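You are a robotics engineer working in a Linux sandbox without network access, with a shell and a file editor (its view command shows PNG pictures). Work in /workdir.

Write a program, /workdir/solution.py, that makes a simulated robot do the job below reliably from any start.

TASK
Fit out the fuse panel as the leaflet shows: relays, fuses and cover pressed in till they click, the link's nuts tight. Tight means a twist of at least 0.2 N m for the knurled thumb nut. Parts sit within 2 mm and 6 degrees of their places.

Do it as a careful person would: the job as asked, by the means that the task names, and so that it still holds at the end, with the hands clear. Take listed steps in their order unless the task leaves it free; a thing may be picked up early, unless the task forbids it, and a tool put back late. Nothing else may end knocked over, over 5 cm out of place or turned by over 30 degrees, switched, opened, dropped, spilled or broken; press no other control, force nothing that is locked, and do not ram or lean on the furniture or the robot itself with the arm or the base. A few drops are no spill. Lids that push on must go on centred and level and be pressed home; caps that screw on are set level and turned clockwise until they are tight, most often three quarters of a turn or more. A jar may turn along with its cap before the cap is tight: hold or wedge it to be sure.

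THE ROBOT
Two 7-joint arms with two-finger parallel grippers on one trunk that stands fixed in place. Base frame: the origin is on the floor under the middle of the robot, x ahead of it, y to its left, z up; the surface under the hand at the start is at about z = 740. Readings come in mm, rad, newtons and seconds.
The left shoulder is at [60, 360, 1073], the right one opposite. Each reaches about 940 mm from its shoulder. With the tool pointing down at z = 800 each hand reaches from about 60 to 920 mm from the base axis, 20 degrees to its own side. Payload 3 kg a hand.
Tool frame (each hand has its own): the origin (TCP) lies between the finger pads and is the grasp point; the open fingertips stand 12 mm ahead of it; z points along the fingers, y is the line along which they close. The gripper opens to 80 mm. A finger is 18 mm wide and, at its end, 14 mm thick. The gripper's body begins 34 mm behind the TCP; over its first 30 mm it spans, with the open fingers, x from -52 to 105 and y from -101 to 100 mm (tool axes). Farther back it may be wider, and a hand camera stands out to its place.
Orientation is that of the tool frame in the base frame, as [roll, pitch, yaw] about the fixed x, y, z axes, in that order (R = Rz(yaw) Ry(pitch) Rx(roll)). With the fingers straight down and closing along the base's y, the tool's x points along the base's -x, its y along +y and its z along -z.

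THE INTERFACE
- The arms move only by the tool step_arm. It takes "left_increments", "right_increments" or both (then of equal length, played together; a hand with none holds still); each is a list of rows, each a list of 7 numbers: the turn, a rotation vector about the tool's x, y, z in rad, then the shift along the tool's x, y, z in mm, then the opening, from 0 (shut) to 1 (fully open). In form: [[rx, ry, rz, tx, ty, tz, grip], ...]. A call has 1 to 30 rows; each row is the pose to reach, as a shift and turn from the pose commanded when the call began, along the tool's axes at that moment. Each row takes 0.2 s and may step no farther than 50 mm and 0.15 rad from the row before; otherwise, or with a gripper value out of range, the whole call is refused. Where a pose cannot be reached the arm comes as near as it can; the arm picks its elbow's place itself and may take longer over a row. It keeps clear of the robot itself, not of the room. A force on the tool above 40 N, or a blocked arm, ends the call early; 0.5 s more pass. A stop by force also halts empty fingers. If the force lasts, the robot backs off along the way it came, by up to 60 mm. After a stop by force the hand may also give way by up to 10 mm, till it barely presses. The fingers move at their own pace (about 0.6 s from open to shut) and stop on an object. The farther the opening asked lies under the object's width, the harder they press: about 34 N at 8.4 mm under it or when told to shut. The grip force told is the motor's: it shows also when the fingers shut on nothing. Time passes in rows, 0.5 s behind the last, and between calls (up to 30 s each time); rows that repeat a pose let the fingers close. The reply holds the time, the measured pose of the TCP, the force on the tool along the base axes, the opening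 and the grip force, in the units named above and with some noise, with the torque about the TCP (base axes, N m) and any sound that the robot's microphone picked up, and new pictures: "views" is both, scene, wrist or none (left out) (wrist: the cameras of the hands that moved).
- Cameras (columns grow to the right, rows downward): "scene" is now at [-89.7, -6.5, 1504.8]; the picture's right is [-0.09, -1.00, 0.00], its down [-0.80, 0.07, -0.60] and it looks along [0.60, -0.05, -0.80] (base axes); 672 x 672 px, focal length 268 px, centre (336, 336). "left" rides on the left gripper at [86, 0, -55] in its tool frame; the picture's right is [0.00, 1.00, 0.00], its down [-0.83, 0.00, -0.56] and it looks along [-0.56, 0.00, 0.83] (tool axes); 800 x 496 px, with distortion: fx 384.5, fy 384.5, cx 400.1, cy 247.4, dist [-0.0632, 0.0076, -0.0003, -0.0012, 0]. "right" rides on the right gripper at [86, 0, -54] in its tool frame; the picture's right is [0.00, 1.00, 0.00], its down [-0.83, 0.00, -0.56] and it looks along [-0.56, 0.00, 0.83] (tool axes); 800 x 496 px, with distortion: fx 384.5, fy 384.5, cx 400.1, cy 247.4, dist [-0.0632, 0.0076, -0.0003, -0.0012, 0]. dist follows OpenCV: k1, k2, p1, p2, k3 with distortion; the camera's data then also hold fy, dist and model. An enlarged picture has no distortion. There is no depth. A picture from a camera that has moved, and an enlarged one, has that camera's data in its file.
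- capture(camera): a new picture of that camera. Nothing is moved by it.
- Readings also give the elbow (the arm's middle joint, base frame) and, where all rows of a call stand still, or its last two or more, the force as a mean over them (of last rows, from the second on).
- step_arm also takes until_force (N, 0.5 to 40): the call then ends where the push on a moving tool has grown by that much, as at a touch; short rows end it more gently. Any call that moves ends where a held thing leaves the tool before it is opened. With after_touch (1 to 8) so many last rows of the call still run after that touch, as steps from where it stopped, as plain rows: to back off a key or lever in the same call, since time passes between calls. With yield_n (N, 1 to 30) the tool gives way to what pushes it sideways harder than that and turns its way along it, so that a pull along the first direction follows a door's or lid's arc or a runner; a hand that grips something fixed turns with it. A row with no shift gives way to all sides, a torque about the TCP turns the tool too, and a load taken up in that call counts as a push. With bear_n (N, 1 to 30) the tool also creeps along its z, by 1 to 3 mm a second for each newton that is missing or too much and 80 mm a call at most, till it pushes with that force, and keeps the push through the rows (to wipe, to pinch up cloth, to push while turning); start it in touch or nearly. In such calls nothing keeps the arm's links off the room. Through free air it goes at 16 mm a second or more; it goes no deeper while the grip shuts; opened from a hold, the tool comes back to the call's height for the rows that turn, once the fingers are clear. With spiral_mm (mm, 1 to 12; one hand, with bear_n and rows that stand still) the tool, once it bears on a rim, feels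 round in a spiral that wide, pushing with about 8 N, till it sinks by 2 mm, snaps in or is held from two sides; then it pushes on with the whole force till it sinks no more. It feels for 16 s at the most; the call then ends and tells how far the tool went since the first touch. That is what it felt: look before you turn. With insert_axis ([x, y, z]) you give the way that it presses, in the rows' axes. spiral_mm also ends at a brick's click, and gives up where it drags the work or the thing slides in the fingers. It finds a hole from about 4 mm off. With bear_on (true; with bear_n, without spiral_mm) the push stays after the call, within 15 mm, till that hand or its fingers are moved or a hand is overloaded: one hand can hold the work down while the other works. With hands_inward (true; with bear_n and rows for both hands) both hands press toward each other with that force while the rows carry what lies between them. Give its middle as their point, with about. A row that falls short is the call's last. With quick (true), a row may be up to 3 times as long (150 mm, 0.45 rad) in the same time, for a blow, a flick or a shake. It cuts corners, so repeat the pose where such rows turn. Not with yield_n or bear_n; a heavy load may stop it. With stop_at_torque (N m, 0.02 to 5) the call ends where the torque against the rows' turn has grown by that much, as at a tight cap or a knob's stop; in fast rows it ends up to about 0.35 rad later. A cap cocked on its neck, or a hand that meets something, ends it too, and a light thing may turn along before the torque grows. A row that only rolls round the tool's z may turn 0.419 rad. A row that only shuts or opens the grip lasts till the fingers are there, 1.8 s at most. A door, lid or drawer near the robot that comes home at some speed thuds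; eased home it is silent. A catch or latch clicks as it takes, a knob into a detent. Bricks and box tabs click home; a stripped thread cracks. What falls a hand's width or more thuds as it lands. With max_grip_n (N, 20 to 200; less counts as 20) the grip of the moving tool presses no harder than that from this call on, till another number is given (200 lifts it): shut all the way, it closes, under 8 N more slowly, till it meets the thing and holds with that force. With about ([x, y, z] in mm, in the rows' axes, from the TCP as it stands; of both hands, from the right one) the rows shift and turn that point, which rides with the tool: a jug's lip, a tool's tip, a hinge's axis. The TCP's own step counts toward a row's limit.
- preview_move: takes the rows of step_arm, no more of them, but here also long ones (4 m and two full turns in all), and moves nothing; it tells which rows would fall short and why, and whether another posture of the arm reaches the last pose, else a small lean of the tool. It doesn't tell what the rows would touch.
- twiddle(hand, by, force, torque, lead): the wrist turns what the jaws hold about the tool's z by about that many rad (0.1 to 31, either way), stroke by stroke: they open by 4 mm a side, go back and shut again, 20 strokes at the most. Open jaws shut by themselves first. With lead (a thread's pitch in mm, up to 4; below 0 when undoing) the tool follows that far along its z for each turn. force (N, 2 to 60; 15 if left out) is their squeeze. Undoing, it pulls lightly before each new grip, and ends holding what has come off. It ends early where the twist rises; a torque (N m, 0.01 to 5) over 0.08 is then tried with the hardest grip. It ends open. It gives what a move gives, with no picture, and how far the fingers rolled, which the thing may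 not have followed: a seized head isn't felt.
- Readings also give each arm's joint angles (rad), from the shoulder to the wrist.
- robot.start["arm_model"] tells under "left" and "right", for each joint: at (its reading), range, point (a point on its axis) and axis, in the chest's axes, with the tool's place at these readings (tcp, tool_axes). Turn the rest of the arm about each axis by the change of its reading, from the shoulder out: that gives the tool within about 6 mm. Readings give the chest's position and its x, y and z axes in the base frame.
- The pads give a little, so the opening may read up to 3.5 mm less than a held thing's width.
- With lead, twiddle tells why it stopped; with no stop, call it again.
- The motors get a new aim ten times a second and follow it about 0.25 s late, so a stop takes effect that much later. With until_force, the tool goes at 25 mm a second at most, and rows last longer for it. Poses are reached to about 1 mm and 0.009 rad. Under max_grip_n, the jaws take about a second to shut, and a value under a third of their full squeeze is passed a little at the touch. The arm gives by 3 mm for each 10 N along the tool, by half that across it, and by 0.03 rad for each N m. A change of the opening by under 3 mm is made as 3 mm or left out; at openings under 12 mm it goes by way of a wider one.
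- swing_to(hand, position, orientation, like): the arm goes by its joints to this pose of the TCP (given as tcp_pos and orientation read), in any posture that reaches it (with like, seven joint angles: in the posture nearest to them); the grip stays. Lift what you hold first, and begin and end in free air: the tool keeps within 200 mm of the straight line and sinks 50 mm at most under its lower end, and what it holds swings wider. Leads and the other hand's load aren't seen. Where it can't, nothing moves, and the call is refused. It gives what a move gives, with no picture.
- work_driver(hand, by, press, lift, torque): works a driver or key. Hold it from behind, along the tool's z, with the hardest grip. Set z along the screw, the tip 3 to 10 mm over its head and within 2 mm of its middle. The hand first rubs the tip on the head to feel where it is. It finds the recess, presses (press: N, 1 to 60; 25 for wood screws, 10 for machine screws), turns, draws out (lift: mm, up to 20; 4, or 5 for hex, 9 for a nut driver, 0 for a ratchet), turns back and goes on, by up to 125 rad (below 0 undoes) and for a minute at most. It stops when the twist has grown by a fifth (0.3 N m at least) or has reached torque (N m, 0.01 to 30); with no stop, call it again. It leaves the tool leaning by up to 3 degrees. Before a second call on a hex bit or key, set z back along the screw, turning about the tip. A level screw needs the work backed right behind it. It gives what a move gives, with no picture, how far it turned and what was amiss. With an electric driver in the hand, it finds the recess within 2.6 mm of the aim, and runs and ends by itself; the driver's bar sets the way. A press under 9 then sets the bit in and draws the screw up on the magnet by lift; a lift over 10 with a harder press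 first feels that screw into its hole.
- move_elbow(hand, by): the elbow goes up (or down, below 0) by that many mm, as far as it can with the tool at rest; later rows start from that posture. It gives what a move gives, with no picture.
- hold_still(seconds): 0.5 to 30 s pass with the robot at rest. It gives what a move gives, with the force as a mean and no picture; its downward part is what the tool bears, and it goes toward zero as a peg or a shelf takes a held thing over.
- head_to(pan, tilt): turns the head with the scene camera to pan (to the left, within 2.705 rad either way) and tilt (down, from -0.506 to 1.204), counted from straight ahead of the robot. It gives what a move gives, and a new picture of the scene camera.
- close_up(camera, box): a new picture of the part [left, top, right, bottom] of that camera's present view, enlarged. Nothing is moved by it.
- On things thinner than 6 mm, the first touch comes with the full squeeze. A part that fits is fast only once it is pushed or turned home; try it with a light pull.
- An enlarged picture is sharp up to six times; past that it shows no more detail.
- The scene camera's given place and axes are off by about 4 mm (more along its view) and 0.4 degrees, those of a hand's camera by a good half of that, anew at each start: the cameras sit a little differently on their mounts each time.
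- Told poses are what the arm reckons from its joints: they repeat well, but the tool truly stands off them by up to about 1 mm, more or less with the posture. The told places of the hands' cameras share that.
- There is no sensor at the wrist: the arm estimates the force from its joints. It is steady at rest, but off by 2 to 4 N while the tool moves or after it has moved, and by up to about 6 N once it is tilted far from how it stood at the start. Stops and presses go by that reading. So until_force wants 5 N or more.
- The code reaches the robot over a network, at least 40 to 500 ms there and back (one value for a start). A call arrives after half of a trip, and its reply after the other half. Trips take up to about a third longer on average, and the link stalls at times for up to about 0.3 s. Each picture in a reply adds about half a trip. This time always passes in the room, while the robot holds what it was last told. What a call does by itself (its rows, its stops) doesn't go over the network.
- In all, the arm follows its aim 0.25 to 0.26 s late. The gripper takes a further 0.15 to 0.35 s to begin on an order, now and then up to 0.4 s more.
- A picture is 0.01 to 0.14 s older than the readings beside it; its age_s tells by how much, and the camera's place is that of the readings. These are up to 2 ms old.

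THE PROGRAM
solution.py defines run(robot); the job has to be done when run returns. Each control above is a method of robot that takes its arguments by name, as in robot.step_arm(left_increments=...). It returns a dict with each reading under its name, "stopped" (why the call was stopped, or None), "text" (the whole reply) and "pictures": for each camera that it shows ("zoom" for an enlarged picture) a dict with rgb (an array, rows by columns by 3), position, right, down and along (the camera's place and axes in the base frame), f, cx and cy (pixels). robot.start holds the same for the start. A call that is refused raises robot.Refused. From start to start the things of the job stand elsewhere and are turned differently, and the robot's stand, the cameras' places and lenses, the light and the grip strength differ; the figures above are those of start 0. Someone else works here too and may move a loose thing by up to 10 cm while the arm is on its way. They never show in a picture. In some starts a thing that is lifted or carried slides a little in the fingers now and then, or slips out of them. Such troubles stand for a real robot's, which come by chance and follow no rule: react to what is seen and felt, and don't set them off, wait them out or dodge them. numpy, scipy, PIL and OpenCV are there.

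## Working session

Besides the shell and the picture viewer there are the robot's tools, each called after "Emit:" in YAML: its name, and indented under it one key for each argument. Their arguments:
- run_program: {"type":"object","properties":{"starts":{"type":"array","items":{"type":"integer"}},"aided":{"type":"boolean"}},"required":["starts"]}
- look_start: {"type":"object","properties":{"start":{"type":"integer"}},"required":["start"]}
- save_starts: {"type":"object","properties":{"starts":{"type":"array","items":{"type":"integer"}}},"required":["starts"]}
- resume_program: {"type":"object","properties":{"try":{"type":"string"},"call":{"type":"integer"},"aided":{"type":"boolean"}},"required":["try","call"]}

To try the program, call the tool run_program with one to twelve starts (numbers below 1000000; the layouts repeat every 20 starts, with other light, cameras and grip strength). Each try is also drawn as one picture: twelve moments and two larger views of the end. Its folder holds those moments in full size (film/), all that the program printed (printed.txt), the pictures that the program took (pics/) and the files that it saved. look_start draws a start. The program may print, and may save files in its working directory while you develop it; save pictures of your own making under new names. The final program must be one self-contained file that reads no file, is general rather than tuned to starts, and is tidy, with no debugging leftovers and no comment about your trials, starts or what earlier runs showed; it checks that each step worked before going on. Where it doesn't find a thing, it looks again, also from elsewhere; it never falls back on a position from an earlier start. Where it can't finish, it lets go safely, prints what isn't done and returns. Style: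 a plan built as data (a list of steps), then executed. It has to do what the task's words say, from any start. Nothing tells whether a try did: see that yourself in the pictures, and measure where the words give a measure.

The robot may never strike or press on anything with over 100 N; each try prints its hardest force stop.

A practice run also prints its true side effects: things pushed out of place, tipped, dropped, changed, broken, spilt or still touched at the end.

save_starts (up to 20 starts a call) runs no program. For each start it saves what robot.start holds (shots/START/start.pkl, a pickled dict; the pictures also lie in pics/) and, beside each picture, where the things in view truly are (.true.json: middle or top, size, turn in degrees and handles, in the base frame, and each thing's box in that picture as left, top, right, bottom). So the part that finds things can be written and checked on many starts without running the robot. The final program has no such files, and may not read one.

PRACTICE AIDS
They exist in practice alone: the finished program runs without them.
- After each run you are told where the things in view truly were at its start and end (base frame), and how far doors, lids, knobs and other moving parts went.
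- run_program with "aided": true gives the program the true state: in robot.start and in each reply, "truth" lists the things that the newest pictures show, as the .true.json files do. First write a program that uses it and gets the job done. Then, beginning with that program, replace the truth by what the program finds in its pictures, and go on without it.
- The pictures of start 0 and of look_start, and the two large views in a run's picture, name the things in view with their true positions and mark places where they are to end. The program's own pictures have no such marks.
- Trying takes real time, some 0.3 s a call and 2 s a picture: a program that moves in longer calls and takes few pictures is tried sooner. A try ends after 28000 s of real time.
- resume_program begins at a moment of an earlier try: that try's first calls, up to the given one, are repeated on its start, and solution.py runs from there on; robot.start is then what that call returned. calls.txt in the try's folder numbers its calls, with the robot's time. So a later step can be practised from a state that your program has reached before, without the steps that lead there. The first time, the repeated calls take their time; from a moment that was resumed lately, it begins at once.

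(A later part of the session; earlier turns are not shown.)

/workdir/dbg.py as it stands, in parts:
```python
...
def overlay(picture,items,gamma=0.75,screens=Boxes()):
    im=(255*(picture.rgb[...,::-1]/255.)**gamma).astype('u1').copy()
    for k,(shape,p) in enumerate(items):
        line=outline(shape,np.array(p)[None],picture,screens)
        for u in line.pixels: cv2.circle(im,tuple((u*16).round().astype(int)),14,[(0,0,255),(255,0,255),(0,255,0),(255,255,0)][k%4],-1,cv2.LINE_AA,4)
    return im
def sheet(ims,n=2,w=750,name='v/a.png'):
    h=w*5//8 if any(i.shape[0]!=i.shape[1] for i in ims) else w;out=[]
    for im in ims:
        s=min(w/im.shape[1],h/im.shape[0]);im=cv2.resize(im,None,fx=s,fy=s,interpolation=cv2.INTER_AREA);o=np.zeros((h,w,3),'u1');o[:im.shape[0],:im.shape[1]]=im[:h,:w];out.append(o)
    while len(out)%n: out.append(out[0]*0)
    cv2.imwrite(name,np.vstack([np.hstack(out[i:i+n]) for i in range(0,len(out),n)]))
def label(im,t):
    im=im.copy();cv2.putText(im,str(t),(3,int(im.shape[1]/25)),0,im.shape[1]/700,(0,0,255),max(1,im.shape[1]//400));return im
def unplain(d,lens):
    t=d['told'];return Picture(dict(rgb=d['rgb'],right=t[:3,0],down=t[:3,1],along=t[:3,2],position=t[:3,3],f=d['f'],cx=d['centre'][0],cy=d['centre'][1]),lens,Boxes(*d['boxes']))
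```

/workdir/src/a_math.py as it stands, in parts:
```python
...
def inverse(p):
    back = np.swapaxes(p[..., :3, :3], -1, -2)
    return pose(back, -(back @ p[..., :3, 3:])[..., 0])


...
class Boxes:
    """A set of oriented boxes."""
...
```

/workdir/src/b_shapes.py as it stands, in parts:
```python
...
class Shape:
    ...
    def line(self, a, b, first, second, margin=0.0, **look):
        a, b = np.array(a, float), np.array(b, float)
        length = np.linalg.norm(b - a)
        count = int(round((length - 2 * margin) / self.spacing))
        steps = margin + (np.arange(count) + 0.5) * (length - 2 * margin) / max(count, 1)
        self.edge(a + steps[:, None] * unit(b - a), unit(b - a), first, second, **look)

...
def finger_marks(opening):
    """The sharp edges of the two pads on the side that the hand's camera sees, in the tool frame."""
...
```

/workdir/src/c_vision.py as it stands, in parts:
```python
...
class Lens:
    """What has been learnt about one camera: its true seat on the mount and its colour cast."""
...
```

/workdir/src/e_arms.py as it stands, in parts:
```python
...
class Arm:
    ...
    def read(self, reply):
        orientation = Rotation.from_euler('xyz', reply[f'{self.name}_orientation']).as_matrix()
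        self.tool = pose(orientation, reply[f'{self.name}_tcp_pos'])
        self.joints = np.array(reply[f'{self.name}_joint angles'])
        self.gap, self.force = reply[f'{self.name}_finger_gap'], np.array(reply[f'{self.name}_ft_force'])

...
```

Emit:
run_program:
  starts: [4,6,10,11,12,13,14,15,16,17,18,19]
  aided: true

```text
start 4: the program ran to its end; ended at 46 s after 37 calls; force stops 0; side effects: none; picture: runs/016_start4/film.png
truly, at the start (base frame, mm): copper battery link middle [477.0, -398.0, 752.0], turned -14.0 degrees; black plug-in relay middle [578.0, 6.0, 755.0], turned 85.0 degrees; blue plug-in relay middle [610.0, 204.0, 755.0], turned -107.0 degrees; grey plug-in relay middle [705.0, 115.0, 752.0], turned -161.0 degrees; green blade fuse middle [520.0, 31.0, 750.0], turned -138.0 degrees; yellow blade fuse middle [397.0, 187.0, 750.0], turned 174.0 degrees; red blade fuse middle [520.0, 153.0, 764.0], turned -90.0 degrees; yellow blade fuse middle [411.0, 35.0, 750.0], turned 174.0 degrees; orange blade fuse middle [450.0, 103.0, 764.0], turned -90.0 degrees; green blade fuse middle [453.0, 16.0, 750.0], turned -90.0 degrees; knurled thumb nut middle [421.0, -456.0, 757.0], turned 76.0 degrees; knurled thumb nut middle [393.0, -246.0, 751.0], turned 170.0 degrees; clear fuse cover middle [608.0, -441.0, 760.0], turned 20.0 degrees; fuse rack board middle [510.0, 103.0, 750.0], turned -90.0 degrees; blue workshop t-shirt middle [678.0, 357.0, 784.0], its own corners (two of the hem, then the upper outer ends) [[772.0, 366.0, 744.0], [668.0, 338.0, 742.0], [759.0, 486.0, 752.0], [747.0, 298.0, 741.0]], the middle of its top edge [568.0, 390.0, 744.0], 12% lying open; link parts board middle [494.0, -405.0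, 743.0], turned -95.0 degrees
truly, at the end (base frame, mm): copper battery link middle [477.0, -398.0, 752.0], turned -14.0 degrees; black plug-in relay middle [578.0, 6.0, 755.0], turned 85.0 degrees; blue plug-in relay middle [610.0, 204.0, 755.0], turned -107.0 degrees; grey plug-in relay middle [705.0, 115.0, 752.0], turned -161.0 degrees; green blade fuse middle [520.0, 31.0, 750.0], turned -138.0 degrees; yellow blade fuse middle [397.0, 187.0, 750.0], turned 174.0 degrees; red blade fuse middle [520.0, 153.0, 764.0], turned -90.0 degrees; yellow blade fuse middle [411.0, 35.0, 750.0], turned 174.0 degrees; orange blade fuse middle [450.0, 103.0, 764.0], turned -90.0 degrees; green blade fuse middle [453.0, 16.0, 750.0], turned -90.0 degrees; knurled thumb nut middle [421.0, -456.0, 757.0], turned 76.0 degrees; knurled thumb nut middle [393.0, -246.0, 751.0], turned 170.0 degrees; clear fuse cover middle [608.0, -441.0, 760.0], turned 20.0 degrees; fuse panel plate middle [530.0, -140.0, 755.0], turned -90.0 degrees; fuse panel leaflet middle [790.0, -140.0, 873.0], turned -90.0 degrees; fuse rack board middle [510.0, 103.0, 750.0], turned -90.0 degrees
[(0.76, array([ 535., -135.]), np.float64(0.0)), (0.45, array([532.5, -77.5]), np.float64(-0.08)), (0.4, array([ 537.5, -185. ]), np.float64(0.04))]

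start 6: the program ran to its end; ended at 41 s after 36 calls; force stops 0; side effects: none; picture: runs/016_start6/film.png
truly, at the start (base frame, mm): copper battery link middle [524.0, -471.0, 752.0], turned 163.0 degrees; black plug-in relay middle [688.0, -57.0, 766.0], turned -90.0 degrees; blue plug-in relay middle [490.0, -56.0, 755.0], turned -1.0 degrees; grey plug-in relay middle [777.0, 6.0, 752.0], turned 66.0 degrees; green blade fuse middle [534.0, 104.0, 747.0], turned 90.0 degrees; yellow blade fuse middle [513.0, 49.0, 750.0], turned 84.0 degrees; red blade fuse middle [620.0, 53.0, 764.0], turned -90.0 degrees; yellow blade fuse middle [620.0, -47.0, 764.0], turned -90.0 degrees; orange blade fuse middle [508.0, 14.0, 750.0], turned 160.0 degrees; green blade fuse middle [641.0, -88.0, 746.0], turned -88.0 degrees; knurled thumb nut middle [580.0, -373.0, 756.0], turned 174.0 degrees; knurled thumb nut middle [462.0, -581.0, 751.0], turned 84.0 degrees; clear fuse cover middle [728.0, -538.0, 760.0], turned -172.0 degrees; link parts board middle [610.0, -495.0, 743.0], turned -90.0 degrees; fuse rack board middle [610.0, 3.0, 750.0], turned -90.0 degrees; fuse panel plate middle [630.0, -240.0, 755.0], turned -90.0 degrees
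truly, at the end (base frame, mm): copper battery link middle [524.0, -471.0, 752.0], turned 163.0 degrees; black plug-in relay middle [688.0, -57.0, 766.0], turned -90.0 degrees; blue plug-in relay middle [490.0, -56.0, 755.0], turned -1.0 degrees; grey plug-in relay middle [777.0, 6.0, 752.0], turned 66.0 degrees; green blade fuse middle [534.0, 104.0, 747.0], turned 90.0 degrees; yellow blade fuse middle [513.0, 49.0, 750.0], turned 84.0 degrees; red blade fuse middle [620.0, 53.0, 764.0], turned -90.0 degrees; yellow blade fuse middle [620.0, -47.0, 764.0], turned -90.0 degrees; orange blade fuse middle [508.0, 14.0, 750.0], turned 160.0 degrees; green blade fuse middle [641.0, -88.0, 746.0], turned -88.0 degrees; knurled thumb nut middle [580.0, -373.0, 756.0], turned 174.0 degrees; knurled thumb nut middle [462.0, -581.0, 751.0], turned 84.0 degrees; clear fuse cover middle [728.0, -538.0, 760.0], turned -172.0 degrees; fuse panel plate middle [630.0, -240.0, 755.0], turned -90.0 degrees; fuse panel leaflet middle [890.0, -240.0, 873.0], turned -90.0 degrees; link parts board middle [610.0, -495.0, 743.0], turned -90.0 degrees
[(0.76, array([ 625., -240.]), np.float64(-0.04)), (0.43, array([ 360. , -322.5]), np.float64(0.0)), (0.41, array([ 625., -185.]), np.float64(-0.12))]

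start 10: the program ran to its end; ended at 39 s after 37 calls; force stops 0; side effects: none; picture: runs/016_start10/film.png
truly, at the start (base frame, mm): copper battery link middle [632.0, -427.0, 752.0], turned -47.0 degrees; black plug-in relay middle [841.0, -65.0, 752.0], turned -173.0 degrees; blue plug-in relay middle [785.0, 157.0, 755.0], turned -79.0 degrees; grey plug-in relay middle [830.0, 67.0, 756.0], turned -3.0 degrees; green blade fuse middle [595.0, 64.0, 749.0], turned 180.0 degrees; yellow blade fuse middle [598.0, 138.0, 750.0], turned 144.0 degrees; red blade fuse middle [720.0, 103.0, 764.0], turned -90.0 degrees; yellow blade fuse middle [690.0, -34.0, 750.0], turned -102.0 degrees; orange blade fuse middle [648.0, 126.0, 750.0], turned 134.0 degrees; green blade fuse middle [686.0, 19.0, 750.0], turned 0.0 degrees; knurled thumb nut middle [602.0, -490.0, 751.0], turned 167.0 degrees; knurled thumb nut middle [711.0, -526.0, 757.0], turned 34.0 degrees; clear fuse cover middle [803.0, -504.0, 761.0], turned 71.0 degrees; fuse rack board middle [710.0, 53.0, 750.0], turned -90.0 degrees; fuse panel plate middle [730.0, -190.0, 755.0], turned -90.0 degrees; link parts board middle [726.0, -467.0, 743.0], turned -82.0 degrees
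truly, at the end (base frame, mm): copper battery link middle [632.0, -427.0, 752.0], turned -47.0 degrees; black plug-in relay middle [841.0, -65.0, 752.0], turned -173.0 degrees; blue plug-in relay middle [785.0, 157.0, 755.0], turned -79.0 degrees; grey plug-in relay middle [830.0, 67.0, 756.0], turned -3.0 degrees; green blade fuse middle [595.0, 64.0, 749.0], turned 180.0 degrees; yellow blade fuse middle [598.0, 138.0, 750.0], turned 144.0 degrees; yellow blade fuse middle [690.0, -34.0, 750.0], turned -102.0 degrees; orange blade fuse middle [648.0, 126.0, 750.0], turned 134.0 degrees; green blade fuse middle [686.0, 19.0, 750.0], turned 0.0 degrees; knurled thumb nut middle [602.0, -490.0, 751.0], turned 167.0 degrees; knurled thumb nut middle [711.0, -526.0, 757.0], turned 34.0 degrees; clear fuse cover middle [803.0, -504.0, 761.0], turned 71.0 degrees; fuse panel plate middle [730.0, -190.0, 755.0], turned -90.0 degrees; fuse panel leaflet middle [985.0, -206.0, 873.0], turned -93.0 degrees; fuse rack board middle [710.0, 53.0, 750.0], turned -90.0 degrees; link parts board middle [726.0, -467.0, 743.0], turned -82.0 degrees
[(0.72, array([ 730. , -187.5]), np.float64(-0.04)), (0.39, array([ 735., -240.]), np.float64(0.04)), (0.38, array([ 730., -135.]), np.float64(-0.08))]

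start 11: the program ran to its end; ended at 50 s after 36 calls; force stops 0; side effects: none; picture: runs/016_start11/film.png
truly, at the start (base frame, mm): copper battery link middle [503.0, -300.0, 752.0], turned 137.0 degrees; black plug-in relay middle [731.0, 84.0, 756.0], turned 8.0 degrees; blue plug-in relay middle [688.0, 213.0, 766.0], turned -90.0 degrees; grey plug-in relay middle [726.0, 148.0, 757.0], turned 39.0 degrees; green blade fuse middle [659.0, 138.0, 750.0], turned 89.0 degrees; yellow blade fuse middle [509.0, 228.0, 750.0], turned 125.0 degrees; red blade fuse middle [620.0, 203.0, 764.0], turned -90.0 degrees; yellow blade fuse middle [592.0, 128.0, 750.0], turned -176.0 degrees; orange blade fuse middle [530.0, 176.0, 750.0], turned 15.0 degrees; green blade fuse middle [518.0, 113.0, 750.0], turned 75.0 degrees; knurled thumb nut middle [576.0, -282.0, 757.0], turned 149.0 degrees; knurled thumb nut middle [543.0, -444.0, 757.0], turned 176.0 degrees; clear fuse cover middle [674.0, -333.0, 761.0], turned 85.0 degrees; fuse panel leaflet middle [870.0, -183.0, 873.0], turned -91.0 degrees; fuse rack board middle [610.0, 153.0, 750.0], turned -90.0 degrees; link parts board middle [619.0, -369.0, 743.0], turned -88.0 degrees
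truly, at the end (base frame, mm): copper battery link middle [503.0, -300.0, 752.0], turned 137.0 degrees; black plug-in relay middle [731.0, 84.0, 756.0], turned 8.0 degrees; blue plug-in relay middle [688.0, 213.0, 766.0], turned -90.0 degrees; grey plug-in relay middle [726.0, 148.0, 757.0], turned 39.0 degrees; green blade fuse middle [659.0, 138.0, 750.0], turned 89.0 degrees; yellow blade fuse middle [509.0, 228.0, 750.0], turned 125.0 degrees; red blade fuse middle [620.0, 203.0, 764.0], turned -90.0 degrees; yellow blade fuse middle [592.0, 128.0, 750.0], turned -176.0 degrees; orange blade fuse middle [530.0, 176.0, 750.0], turned 15.0 degrees; green blade fuse middle [518.0, 113.0, 750.0], turned 75.0 degrees; knurled thumb nut middle [576.0, -282.0, 757.0], turned 149.0 degrees; knurled thumb nut middle [543.0, -444.0, 757.0], turned 176.0 degrees; clear fuse cover middle [674.0, -333.0, 761.0], turned 85.0 degrees; fuse panel plate middle [630.0, -90.0, 755.0], turned -90.0 degrees; fuse panel leaflet middle [870.0, -183.0, 873.0], turned -91.0 degrees; fuse rack board middle [610.0, 153.0, 750.0], turned -90.0 degrees
[(0.75, array([627.5, -82.5]), np.float64(0.0)), (0.4, array([ 357.5, -227.5]), np.float64(-0.12)), (0.4, array([ 630. , -132.5]), np.float64(0.04))]

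start 12: the program ran to its end; ended at 49 s after 36 calls; force stops 0; side effects: none; picture: runs/016_start12/film.png
truly, at the start (base frame, mm): copper battery link middle [641.0, -307.0, 752.0], turned -19.0 degrees; black plug-in relay middle [853.0, 44.0, 752.0], turned -58.0 degrees; blue plug-in relay middle [750.0, 251.0, 753.0], turned -54.0 degrees; grey plug-in relay middle [858.0, 114.0, 752.0], turned -35.0 degrees; green blade fuse middle [680.0, 123.0, 750.0], turned 0.0 degrees; yellow blade fuse middle [647.0, 231.0, 750.0], turned 57.0 degrees; red blade fuse middle [710.0, 198.0, 764.0], turned -98.0 degrees; yellow blade fuse middle [600.0, 128.0, 750.0], turned -146.0 degrees; orange blade fuse middle [604.0, 239.0, 750.0], turned 129.0 degrees; green blade fuse middle [621.0, 21.0, 744.0], turned 91.0 degrees; knurled thumb nut middle [550.0, -390.0, 751.0], turned 179.0 degrees; knurled thumb nut middle [696.0, -299.0, 757.0], turned -52.0 degrees; clear fuse cover middle [794.0, -408.0, 761.0], turned 81.0 degrees; fuse rack board middle [693.0, 149.0, 750.0], turned -98.0 degrees; link parts board middle [707.0, -373.0, 743.0], turned -98.0 degrees
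truly, at the end (base frame, mm): copper battery link middle [641.0, -307.0, 752.0], turned -19.0 degrees; black plug-in relay middle [853.0, 44.0, 752.0], turned -58.0 degrees; blue plug-in relay middle [750.0, 251.0, 753.0], turned -54.0 degrees; grey plug-in relay middle [858.0, 114.0, 752.0], turned -35.0 degrees; green blade fuse middle [680.0, 123.0, 750.0], turned 0.0 degrees; yellow blade fuse middle [647.0, 231.0, 750.0], turned 57.0 degrees; red blade fuse middle [710.0, 198.0, 764.0], turned -98.0 degrees; yellow blade fuse middle [600.0, 128.0, 750.0], turned -146.0 degrees; orange blade fuse middle [604.0, 239.0, 750.0], turned 129.0 degrees; green blade fuse middle [621.0, 21.0, 744.0], turned 91.0 degrees; knurled thumb nut middle [550.0, -390.0, 751.0], turned 179.0 degrees; knurled thumb nut middle [696.0, -299.0, 757.0], turned -52.0 degrees; clear fuse cover middle [794.0, -408.0, 761.0], turned 81.0 degrees; fuse panel plate middle [730.0, -90.0, 755.0], turned -90.0 degrees; fuse panel leaflet middle [992.0, -126.0, 873.0], turned -90.0 degrees; fuse rack board middle [693.0, 149.0, 750.0], turned -98.0 degrees
[(0.73, array([725. , -82.5]), np.float64(0.0)), (0.39, array([722.5, -30. ]), np.float64(-0.08)), (0.39, array([ 727.5, -135. ]), np.float64(0.04))]

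start 13: the program ran to its end; ended at 47 s after 37 calls; force stops 0; side effects: none; picture: runs/016_start13/film.png
truly, at the start (base frame, mm): copper battery link middle [538.0, -417.0, 752.0], turned 115.0 degrees; black plug-in relay middle [707.0, 131.0, 752.0], turned 19.0 degrees; blue plug-in relay middle [640.0, 255.0, 755.0], turned 70.0 degrees; grey plug-in relay middle [635.0, 136.0, 766.0], turned 90.0 degrees; green blade fuse middle [602.0, 148.0, 750.0], turned -91.0 degrees; yellow blade fuse middle [457.0, 150.0, 750.0], turned 154.0 degrees; red blade fuse middle [570.0, 203.0, 764.0], turned -90.0 degrees; yellow blade fuse middle [571.0, 70.0, 750.0], turned -82.0 degrees; orange blade fuse middle [500.0, 153.0, 764.0], turned -90.0 degrees; green blade fuse middle [444.0, 117.0, 749.0], turned -180.0 degrees; knurled thumb nut middle [422.0, -260.0, 751.0], turned -93.0 degrees; knurled thumb nut middle [458.0, -302.0, 757.0], turned 84.0 degrees; clear fuse cover middle [673.0, -317.0, 761.0], turned 112.0 degrees; fuse rack board middle [560.0, 153.0, 750.0], turned -90.0 degrees; link parts board middle [566.0, -335.0, 743.0], turned -92.0 degrees; blue workshop t-shirt middle [728.0, 407.0, 784.0], its own corners (two of the hem, then the upper outer ends) [[822.0, 416.0, 744.0], [718.0, 388.0, 742.0], [809.0, 536.0, 752.0], [797.0, 348.0, 741.0]], the middle of its top edge [618.0, 440.0, 744.0], 12% lying open
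truly, at the end (base frame, mm): copper battery link middle [538.0, -417.0, 752.0], turned 115.0 degrees; black plug-in relay middle [707.0, 131.0, 752.0], turned 19.0 degrees; blue plug-in relay middle [640.0, 255.0, 755.0], turned 70.0 degrees; grey plug-in relay middle [635.0, 136.0, 766.0], turned 90.0 degrees; green blade fuse middle [602.0, 148.0, 750.0], turned -91.0 degrees; yellow blade fuse middle [457.0, 150.0, 750.0], turned 154.0 degrees; red blade fuse middle [570.0, 203.0, 764.0], turned -90.0 degrees; yellow blade fuse middle [571.0, 70.0, 750.0], turned -82.0 degrees; orange blade fuse middle [500.0, 153.0, 764.0], turned -90.0 degrees; green blade fuse middle [444.0, 117.0, 749.0], turned -180.0 degrees; knurled thumb nut middle [422.0, -260.0, 751.0], turned -93.0 degrees; knurled thumb nut middle [458.0, -302.0, 757.0], turned 84.0 degrees; clear fuse cover middle [673.0, -317.0, 761.0], turned 112.0 degrees; fuse panel plate middle [580.0, -90.0, 755.0], turned -90.0 degrees; fuse panel leaflet middle [840.0, -90.0, 873.0], turned -90.0 degrees; link parts board middle [566.0, -335.0, 743.0], turned -92.0 degrees
[(0.75, array([572.5, -85. ]), np.float64(-0.04)), (0.4, array([572.5, -30. ]), np.float64(-0.12)), (0.4, array([ 575. , -137.5]), np.float64(0.04))]

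start 14: the program ran to its end; ended at 41 s after 36 calls; force stops 0; side effects: none; picture: runs/016_start14/film.png
truly, at the start (base frame, mm): copper battery link middle [542.0, -257.0, 750.0], turned -32.0 degrees; black plug-in relay middle [839.0, 139.0, 752.0], turned -106.0 degrees; blue plug-in relay middle [741.0, 249.0, 756.0], turned 134.0 degrees; grey plug-in relay middle [797.0, 157.0, 752.0], turned -120.0 degrees; green blade fuse middle [656.0, 244.0, 749.0], turned 90.0 degrees; yellow blade fuse middle [610.0, 178.0, 750.0], turned -89.0 degrees; red blade fuse middle [670.0, 203.0, 764.0], turned -90.0 degrees; yellow blade fuse middle [706.0, 151.0, 750.0], turned 70.0 degrees; orange blade fuse middle [537.0, 198.0, 747.0], turned -180.0 degrees; green blade fuse middle [557.0, 90.0, 750.0], turned 153.0 degrees; knurled thumb nut middle [553.0, -337.0, 757.0], turned 147.0 degrees; knurled thumb nut middle [760.0, -433.0, 757.0], turned -139.0 degrees; clear fuse cover middle [762.0, -319.0, 761.0], turned 57.0 degrees; link parts board middle [660.0, -345.0, 743.0], turned -90.0 degrees; fuse panel plate middle [680.0, -90.0, 755.0], turned -90.0 degrees; fuse rack board middle [660.0, 153.0, 750.0], turned -90.0 degrees
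truly, at the end (base frame, mm): copper battery link middle [542.0, -257.0, 750.0], turned -32.0 degrees; black plug-in relay middle [839.0, 139.0, 752.0], turned -106.0 degrees; blue plug-in relay middle [741.0, 249.0, 756.0], turned 134.0 degrees; grey plug-in relay middle [797.0, 157.0, 752.0], turned -120.0 degrees; green blade fuse middle [656.0, 244.0, 749.0], turned 90.0 degrees; yellow blade fuse middle [610.0, 178.0, 750.0], turned -89.0 degrees; red blade fuse middle [670.0, 203.0, 764.0], turned -90.0 degrees; yellow blade fuse middle [706.0, 151.0, 750.0], turned 70.0 degrees; orange blade fuse middle [537.0, 198.0, 747.0], turned -180.0 degrees; green blade fuse middle [557.0, 90.0, 750.0], turned 153.0 degrees; knurled thumb nut middle [553.0, -337.0, 757.0], turned 147.0 degrees; knurled thumb nut middle [760.0, -433.0, 757.0], turned -139.0 degrees; clear fuse cover middle [762.0, -319.0, 761.0], turned 57.0 degrees; fuse panel plate middle [680.0, -90.0, 755.0], turned -90.0 degrees; fuse rack board middle [660.0, 153.0, 750.0], turned -90.0 degrees; fuse panel leaflet middle [940.0, -147.0, 873.0], turned -91.0 degrees
[(0.73, array([670., -95.]), np.float64(-0.04)), (0.4, array([ 345. , -317.5]), np.float64(0.16)), (0.39, array([670. , -42.5]), np.float64(-0.08))]

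start 15: the program ran to its end; ended at 47 s after 36 calls; force stops 0; side effects: none; picture: runs/016_start15/film.png
truly, at the start (base frame, mm): copper battery link middle [675.0, -419.0, 752.0], turned 57.0 degrees; black plug-in relay middle [885.0, 87.0, 752.0], turned 3.0 degrees; blue plug-in relay middle [874.0, 244.0, 756.0], turned 112.0 degrees; grey plug-in relay middle [899.0, 128.0, 752.0], turned 12.0 degrees; green blade fuse middle [731.0, 235.0, 750.0], turned 72.0 degrees; yellow blade fuse middle [681.0, 223.0, 750.0], turned 63.0 degrees; red blade fuse middle [769.0, 198.0, 764.0], turned -90.0 degrees; yellow blade fuse middle [659.0, 120.0, 750.0], turned 148.0 degrees; orange blade fuse middle [664.0, 160.0, 750.0], turned 118.0 degrees; green blade fuse middle [684.0, 66.0, 750.0], turned -86.0 degrees; knurled thumb nut middle [796.0, -486.0, 751.0], turned -101.0 degrees; knurled thumb nut middle [715.0, -283.0, 757.0], turned -87.0 degrees; clear fuse cover middle [832.0, -337.0, 761.0], turned -76.0 degrees; link parts board middle [762.0, -346.0, 743.0], turned -98.0 degrees; fuse panel plate middle [780.0, -90.0, 755.0], turned -90.0 degrees
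truly, at the end (base frame, mm): copper battery link middle [675.0, -419.0, 752.0], turned 57.0 degrees; black plug-in relay middle [885.0, 87.0, 752.0], turned 3.0 degrees; blue plug-in relay middle [874.0, 244.0, 756.0], turned 112.0 degrees; grey plug-in relay middle [899.0, 128.0, 752.0], turned 12.0 degrees; green blade fuse middle [731.0, 235.0, 750.0], turned 72.0 degrees; yellow blade fuse middle [681.0, 223.0, 750.0], turned 63.0 degrees; red blade fuse middle [769.0, 198.0, 764.0], turned -90.0 degrees; yellow blade fuse middle [659.0, 120.0, 750.0], turned 148.0 degrees; orange blade fuse middle [664.0, 160.0, 750.0], turned 118.0 degrees; green blade fuse middle [684.0, 66.0, 750.0], turned -86.0 degrees; knurled thumb nut middle [796.0, -486.0, 751.0], turned -101.0 degrees; knurled thumb nut middle [715.0, -283.0, 757.0], turned -87.0 degrees; clear fuse cover middle [832.0, -337.0, 761.0], turned -76.0 degrees; fuse panel plate middle [780.0, -90.0, 755.0], turned -90.0 degrees; link parts board middle [762.0, -346.0, 743.0], turned -98.0 degrees; fuse panel leaflet middle [1033.0, -102.0, 873.0], turned -89.0 degrees
[(0.69, array([790. , -97.5]), np.float64(-0.04)), (0.39, array([790. , -42.5]), np.float64(-0.12)), (0.37, array([ 795., -150.]), np.float64(0.04))]

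start 16: the program ran to its end; ended at 46 s after 37 calls; force stops 0; side effects: none; picture: runs/016_start16/film.png
truly, at the start (base frame, mm): copper battery link middle [564.0, -261.0, 752.0], turned 53.0 degrees; black plug-in relay middle [700.0, 84.0, 752.0], turned 12.0 degrees; blue plug-in relay middle [686.0, 223.0, 755.0], turned 157.0 degrees; grey plug-in relay middle [638.0, 153.0, 766.0], turned -90.0 degrees; green blade fuse middle [591.0, 236.0, 750.0], turned 84.0 degrees; yellow blade fuse middle [494.0, 232.0, 750.0], turned 77.0 degrees; red blade fuse middle [570.0, 203.0, 764.0], turned -90.0 degrees; yellow blade fuse middle [611.0, 126.0, 750.0], turned 104.0 degrees; orange blade fuse middle [433.0, 163.0, 745.0], turned -180.0 degrees; green blade fuse middle [565.0, 61.0, 748.0], turned -90.0 degrees; knurled thumb nut middle [480.0, -340.0, 757.0], turned 174.0 degrees; knurled thumb nut middle [498.0, -482.0, 751.0], turned 99.0 degrees; clear fuse cover middle [659.0, -394.0, 761.0], turned -7.0 degrees; link parts board middle [555.0, -348.0, 743.0], turned -93.0 degrees; fuse rack board middle [560.0, 153.0, 750.0], turned -90.0 degrees; fuse panel plate middle [580.0, -90.0, 755.0], turned -90.0 degrees
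truly, at the end (base frame, mm): copper battery link middle [564.0, -261.0, 752.0], turned 53.0 degrees; black plug-in relay middle [700.0, 84.0, 752.0], turned 12.0 degrees; blue plug-in relay middle [686.0, 223.0, 755.0], turned 157.0 degrees; grey plug-in relay middle [638.0, 153.0, 766.0], turned -90.0 degrees; green blade fuse middle [591.0, 236.0, 750.0], turned 84.0 degrees; yellow blade fuse middle [494.0, 232.0, 750.0], turned 77.0 degrees; red blade fuse middle [570.0, 203.0, 764.0], turned -90.0 degrees; yellow blade fuse middle [611.0, 126.0, 750.0], turned 104.0 degrees; orange blade fuse middle [433.0, 163.0, 745.0], turned -180.0 degrees; green blade fuse middle [565.0, 61.0, 748.0], turned -90.0 degrees; knurled thumb nut middle [480.0, -340.0, 757.0], turned 174.0 degrees; knurled thumb nut middle [498.0, -482.0, 751.0], turned 99.0 degrees; clear fuse cover middle [659.0, -394.0, 761.0], turned -7.0 degrees; fuse panel plate middle [580.0, -90.0, 755.0], turned -90.0 degrees; fuse panel leaflet middle [841.0, -111.0, 873.0], turned -87.0 degrees; link parts board middle [555.0, -348.0, 743.0], turned -93.0 degrees
[(0.74, array([590., -95.]), np.float64(0.0)), (0.44, array([ 342.5, -305. ]), np.float64(0.0)), (0.42, array([ 342.5, -240. ]), np.float64(0.0))]

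start 17: the program ran to its end; ended at 45 s after 37 calls; force stops 0; side effects: none; picture: runs/016_start17/film.png
truly, at the start (base frame, mm): copper battery link middle [459.0, -361.0, 752.0], turned -107.0 degrees; black plug-in relay middle [708.0, 57.0, 752.0], turned -42.0 degrees; blue plug-in relay middle [508.0, 73.0, 758.0], turned 94.0 degrees; grey plug-in relay middle [705.0, 108.0, 752.0], turned -137.0 degrees; green blade fuse middle [524.0, 221.0, 750.0], turned 124.0 degrees; yellow blade fuse middle [454.0, 205.0, 750.0], turned -170.0 degrees; red blade fuse middle [570.0, 203.0, 764.0], turned -90.0 degrees; yellow blade fuse middle [547.0, 76.0, 750.0], turned -76.0 degrees; orange blade fuse middle [445.0, 153.0, 749.0], turned -1.0 degrees; green blade fuse middle [447.0, 95.0, 750.0], turned 166.0 degrees; knurled thumb nut middle [470.0, -423.0, 757.0], turned -158.0 degrees; knurled thumb nut middle [540.0, -348.0, 757.0], turned -135.0 degrees; clear fuse cover middle [653.0, -323.0, 761.0], turned 101.0 degrees; fuse rack board middle [560.0, 153.0, 750.0], turned -90.0 degrees; link parts board middle [571.0, -348.0, 743.0], turned -89.0 degrees; fuse panel plate middle [580.0, -90.0, 755.0], turned -90.0 degrees
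truly, at the end (base frame, mm): copper battery link middle [459.0, -361.0, 752.0], turned -107.0 degrees; black plug-in relay middle [708.0, 57.0, 752.0], turned -42.0 degrees; blue plug-in relay middle [508.0, 73.0, 758.0], turned 94.0 degrees; grey plug-in relay middle [705.0, 108.0, 752.0], turned -137.0 degrees; green blade fuse middle [524.0, 221.0, 750.0], turned 124.0 degrees; yellow blade fuse middle [454.0, 205.0, 750.0], turned -170.0 degrees; red blade fuse middle [570.0, 203.0, 764.0], turned -90.0 degrees; yellow blade fuse middle [547.0, 76.0, 750.0], turned -76.0 degrees; orange blade fuse middle [445.0, 153.0, 749.0], turned -1.0 degrees; green blade fuse middle [447.0, 95.0, 750.0], turned 166.0 degrees; knurled thumb nut middle [470.0, -423.0, 757.0], turned -158.0 degrees; knurled thumb nut middle [540.0, -348.0, 757.0], turned -135.0 degrees; clear fuse cover middle [653.0, -323.0, 761.0], turned 101.0 degrees; fuse panel plate middle [580.0, -90.0, 755.0], turned -90.0 degrees; fuse panel leaflet middle [840.0, -90.0, 873.0], turned -90.0 degrees; link parts board middle [571.0, -348.0, 743.0], turned -89.0 degrees
[(0.74, array([575. , -92.5]), np.float64(0.0)), (0.4, array([575. , -37.5]), np.float64(-0.08)), (0.39, array([ 580. , -142.5]), np.float64(0.04))]

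start 18: the program ran to its end; ended at 47 s after 36 calls; force stops 0; side effects: none; picture: runs/016_start18/film.png
truly, at the start (base frame, mm): copper battery link middle [497.0, -278.0, 752.0], turned 84.0 degrees; black plug-in relay middle [721.0, 111.0, 758.0], turned -132.0 degrees; blue plug-in relay middle [597.0, 60.0, 756.0], turned 52.0 degrees; grey plug-in relay middle [789.0, 159.0, 752.0], turned 165.0 degrees; green blade fuse middle [505.0, 143.0, 750.0], turned 160.0 degrees; yellow blade fuse middle [507.0, 198.0, 750.0], turned -158.0 degrees; red blade fuse middle [620.0, 203.0, 764.0], turned -90.0 degrees; yellow blade fuse middle [629.0, 126.0, 750.0], turned 153.0 degrees; orange blade fuse middle [550.0, 153.0, 764.0], turned -90.0 degrees; green blade fuse middle [531.0, 82.0, 750.0], turned -30.0 degrees; knurled thumb nut middle [507.0, -386.0, 757.0], turned 66.0 degrees; knurled thumb nut middle [559.0, -431.0, 757.0], turned -70.0 degrees; clear fuse cover middle [671.0, -305.0, 761.0], turned 131.0 degrees; link parts board middle [606.0, -343.0, 743.0], turned -88.0 degrees; fuse rack board middle [610.0, 153.0, 750.0], turned -90.0 degrees; fuse panel plate middle [630.0, -90.0, 755.0], turned -90.0 degrees
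truly, at the end (base frame, mm): copper battery link middle [497.0, -278.0, 752.0], turned 84.0 degrees; black plug-in relay middle [721.0, 111.0, 758.0], turned -132.0 degrees; blue plug-in relay middle [597.0, 60.0, 756.0], turned 52.0 degrees; grey plug-in relay middle [789.0, 159.0, 752.0], turned 165.0 degrees; green blade fuse middle [505.0, 143.0, 750.0], turned 160.0 degrees; yellow blade fuse middle [507.0, 198.0, 750.0], turned -158.0 degrees; red blade fuse middle [620.0, 203.0, 764.0], turned -90.0 degrees; yellow blade fuse middle [629.0, 126.0, 750.0], turned 153.0 degrees; orange blade fuse middle [550.0, 153.0, 764.0], turned -90.0 degrees; green blade fuse middle [531.0, 82.0, 750.0], turned -30.0 degrees; knurled thumb nut middle [507.0, -386.0, 757.0], turned 66.0 degrees; knurled thumb nut middle [559.0, -431.0, 757.0], turned -70.0 degrees; clear fuse cover middle [671.0, -305.0, 761.0], turned 131.0 degrees; fuse panel plate middle [630.0, -90.0, 755.0], turned -90.0 degrees; fuse panel leaflet middle [891.0, -194.0, 873.0], turned -97.0 degrees; link parts board middle [606.0, -343.0, 743.0], turned -88.0 degrees
[(0.73, array([645. , -82.5]), np.float64(0.0)), (0.42, array([642.5, -30. ]), np.float64(-0.04)), (0.39, array([ 317.5, -230. ]), np.float64(0.12))]

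start 19: the program ran to its end; ended at 47 s after 37 calls; force stops 0; side effects: none; picture: runs/016_start19/film.png
truly, at the start (base frame, mm): copper battery link middle [704.0, -391.0, 752.0], turned -101.0 degrees; black plug-in relay middle [835.0, -58.0, 752.0], turned 91.0 degrees; blue plug-in relay middle [779.0, 152.0, 755.0], turned -85.0 degrees; grey plug-in relay middle [833.0, 51.0, 755.0], turned -38.0 degrees; green blade fuse middle [598.0, -30.0, 750.0], turned -125.0 degrees; yellow blade fuse middle [658.0, 133.0, 750.0], turned 95.0 degrees; red blade fuse middle [720.0, 103.0, 764.0], turned -90.0 degrees; yellow blade fuse middle [728.0, -30.0, 750.0], turned -112.0 degrees; orange blade fuse middle [650.0, 53.0, 764.0], turned -90.0 degrees; green blade fuse middle [842.0, 143.0, 744.0], turned -163.0 degrees; knurled thumb nut middle [615.0, -501.0, 757.0], turned -57.0 degrees; knurled thumb nut middle [745.0, -519.0, 757.0], turned 163.0 degrees; clear fuse cover middle [848.0, -355.0, 755.0], turned -89.0 degrees; fuse panel plate middle [730.0, -190.0, 755.0], turned -90.0 degrees; link parts board middle [697.0, -443.0, 743.0], turned -95.0 degrees; fuse rack board middle [710.0, 53.0, 750.0], turned -90.0 degrees
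truly, at the end (base frame, mm): copper battery link middle [704.0, -391.0, 752.0], turned -101.0 degrees; black plug-in relay middle [835.0, -58.0, 752.0], turned 91.0 degrees; blue plug-in relay middle [779.0, 152.0, 755.0], turned -85.0 degrees; grey plug-in relay middle [833.0, 51.0, 755.0], turned -38.0 degrees; green blade fuse middle [598.0, -30.0, 750.0], turned -125.0 degrees; yellow blade fuse middle [658.0, 133.0, 750.0], turned 95.0 degrees; red blade fuse middle [720.0, 103.0, 764.0], turned -90.0 degrees; yellow blade fuse middle [728.0, -30.0, 750.0], turned -112.0 degrees; orange blade fuse middle [650.0, 53.0, 764.0], turned -90.0 degrees; green blade fuse middle [842.0, 143.0, 744.0], turned -163.0 degrees; knurled thumb nut middle [615.0, -501.0, 757.0], turned -57.0 degrees; knurled thumb nut middle [745.0, -519.0, 757.0], turned 163.0 degrees; clear fuse cover middle [848.0, -355.0, 755.0], turned -89.0 degrees; fuse panel plate middle [730.0, -190.0, 755.0], turned -90.0 degrees; fuse panel leaflet middle [992.0, -174.0, 873.0], turned -92.0 degrees; fuse rack board middle [710.0, 53.0, 750.0], turned -90.0 degrees
[(0.72, array([ 747.5, -190. ]), np.float64(0.0)), (0.39, array([ 745. , -137.5]), np.float64(-0.04)), (0.38, array([ 750. , -242.5]), np.float64(0.04))]
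```

```bash
cd /workdir && cat > sv.py <<'E'
# dev: load sources and survey data
import glob
exec(''.join(open(f).read() for f in sorted(glob.glob('/workdir/src/*.py'))))
exec(open('/workdir/dbg.py').read())
def survey(k):
    f=[x for x in sorted(glob.glob(f'/workdir/runs/01[56]_start{k}/survey.pkl'))][-1]
    d=pickle.load(open(f,'rb'))
    L={n:Lens() for n in('left','right','scene')}
    for n in('left','right'):
        d['fingers',n]['pictures']=[unplain(p,L[n]) for p in d['fingers',n]['pictures']]
    for key,n in(('scene0','scene'),('scene','scene'),('left','left'),('right','right'),('mid','right')):
        d[key]=[unplain(p,L[n]) for p in d[key]]
    d['lens']=L
    return d
E
python - <<'E'
exec(open('sv.py').read())
ims=[]
for k in (0,1,2):
    d=survey(k)
    for n in('left','right'):
        F=d['fingers',n]
        for p in F['pictures']:
            p.robot_boxes=Boxes()
            tool=p.told@inverse(F['mount'])
            ims.append(label(overlay(p,[(finger_marks(F['gap']),tool)]),f'{k}{n} {F["gap"]}'))
sheet(ims,4,400)
print(p.rgb.shape,p.f)
E
```

```text
(499, 800, 3) 1126.0
```

View /workdir/v/a.png

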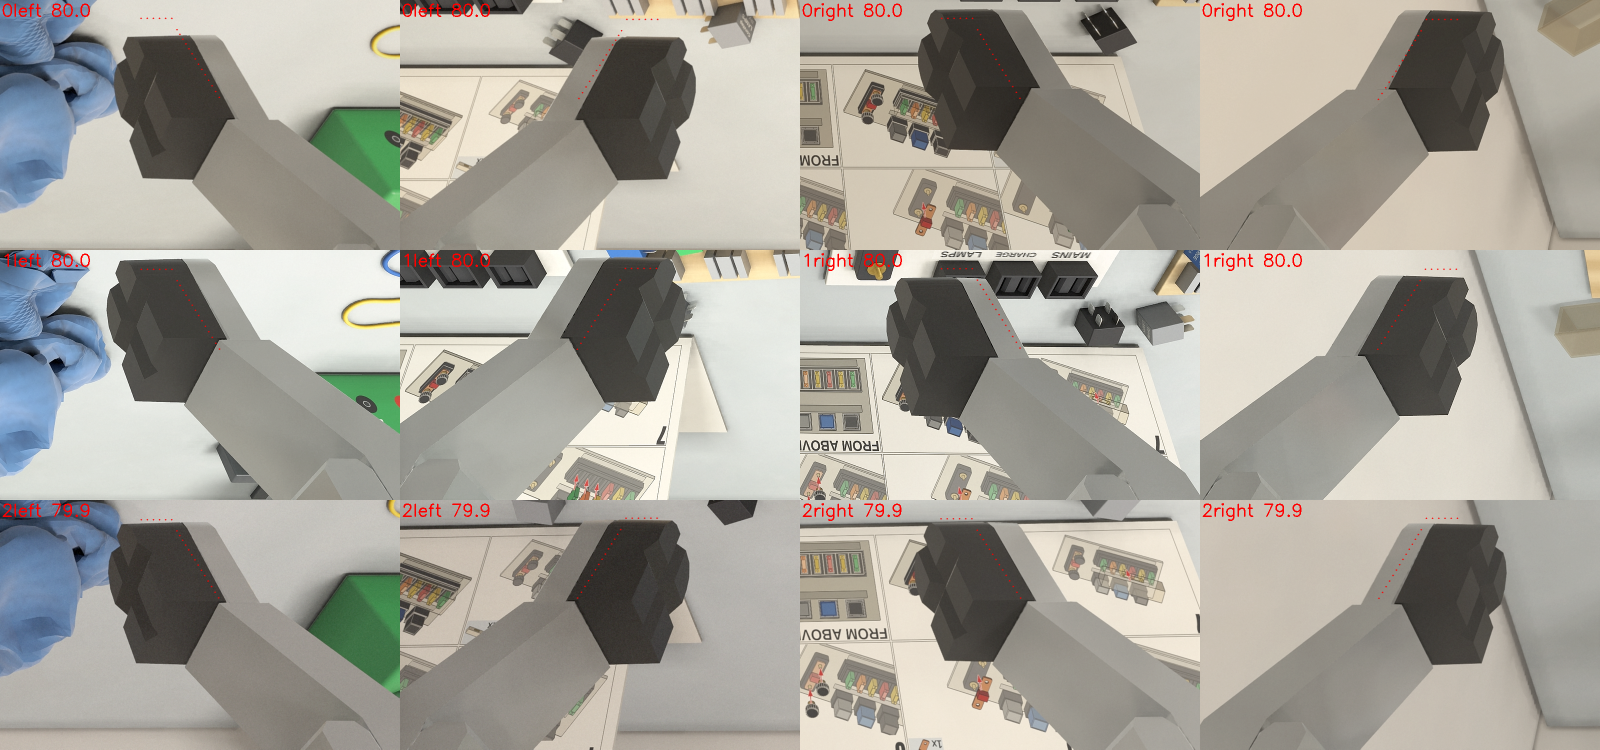

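```bash
cd /workdir && python - <<'E'
exec(open('sv.py').read())
d=survey(2);F=d['fingers','right'];p=F['pictures'][0]
im=(255*(p.rgb[...,::-1]/255.)**0.6).astype('u1')
im=cv2.resize(im[0:400,180:680],None,fx=2.4,fy=2.4,interpolation=cv2.INTER_CUBIC)
for x in range(200,680,50): cv2.putText(im,str(x),(int((x-180)*2.4),15),0,0.5,(0,0,255)); cv2.line(im,(int((x-180)*2.4),0),(int((x-180)*2.4),8),(0,0,255))
for y in range(50,400,50): cv2.putText(im,str(y),(0,int(y*2.4)),0,0.5,(0,0,255));cv2.line(im,(0,int(y*2.4)),(50,int(y*2.4)),(0,0,255))
cv2.imwrite('v/a.png',im)
print(p.f,p.centre,F['mount'],F['gap'])
E
```

```text
1114.3 [-218.8 -258.7] [[ -0.    -0.83  -0.56  85.4 ]
 [  1.    -0.    -0.    -0.84]
 [  0.    -0.56   0.83 -54.5 ]
 [  0.     0.     0.     1.  ]] 79.9
```

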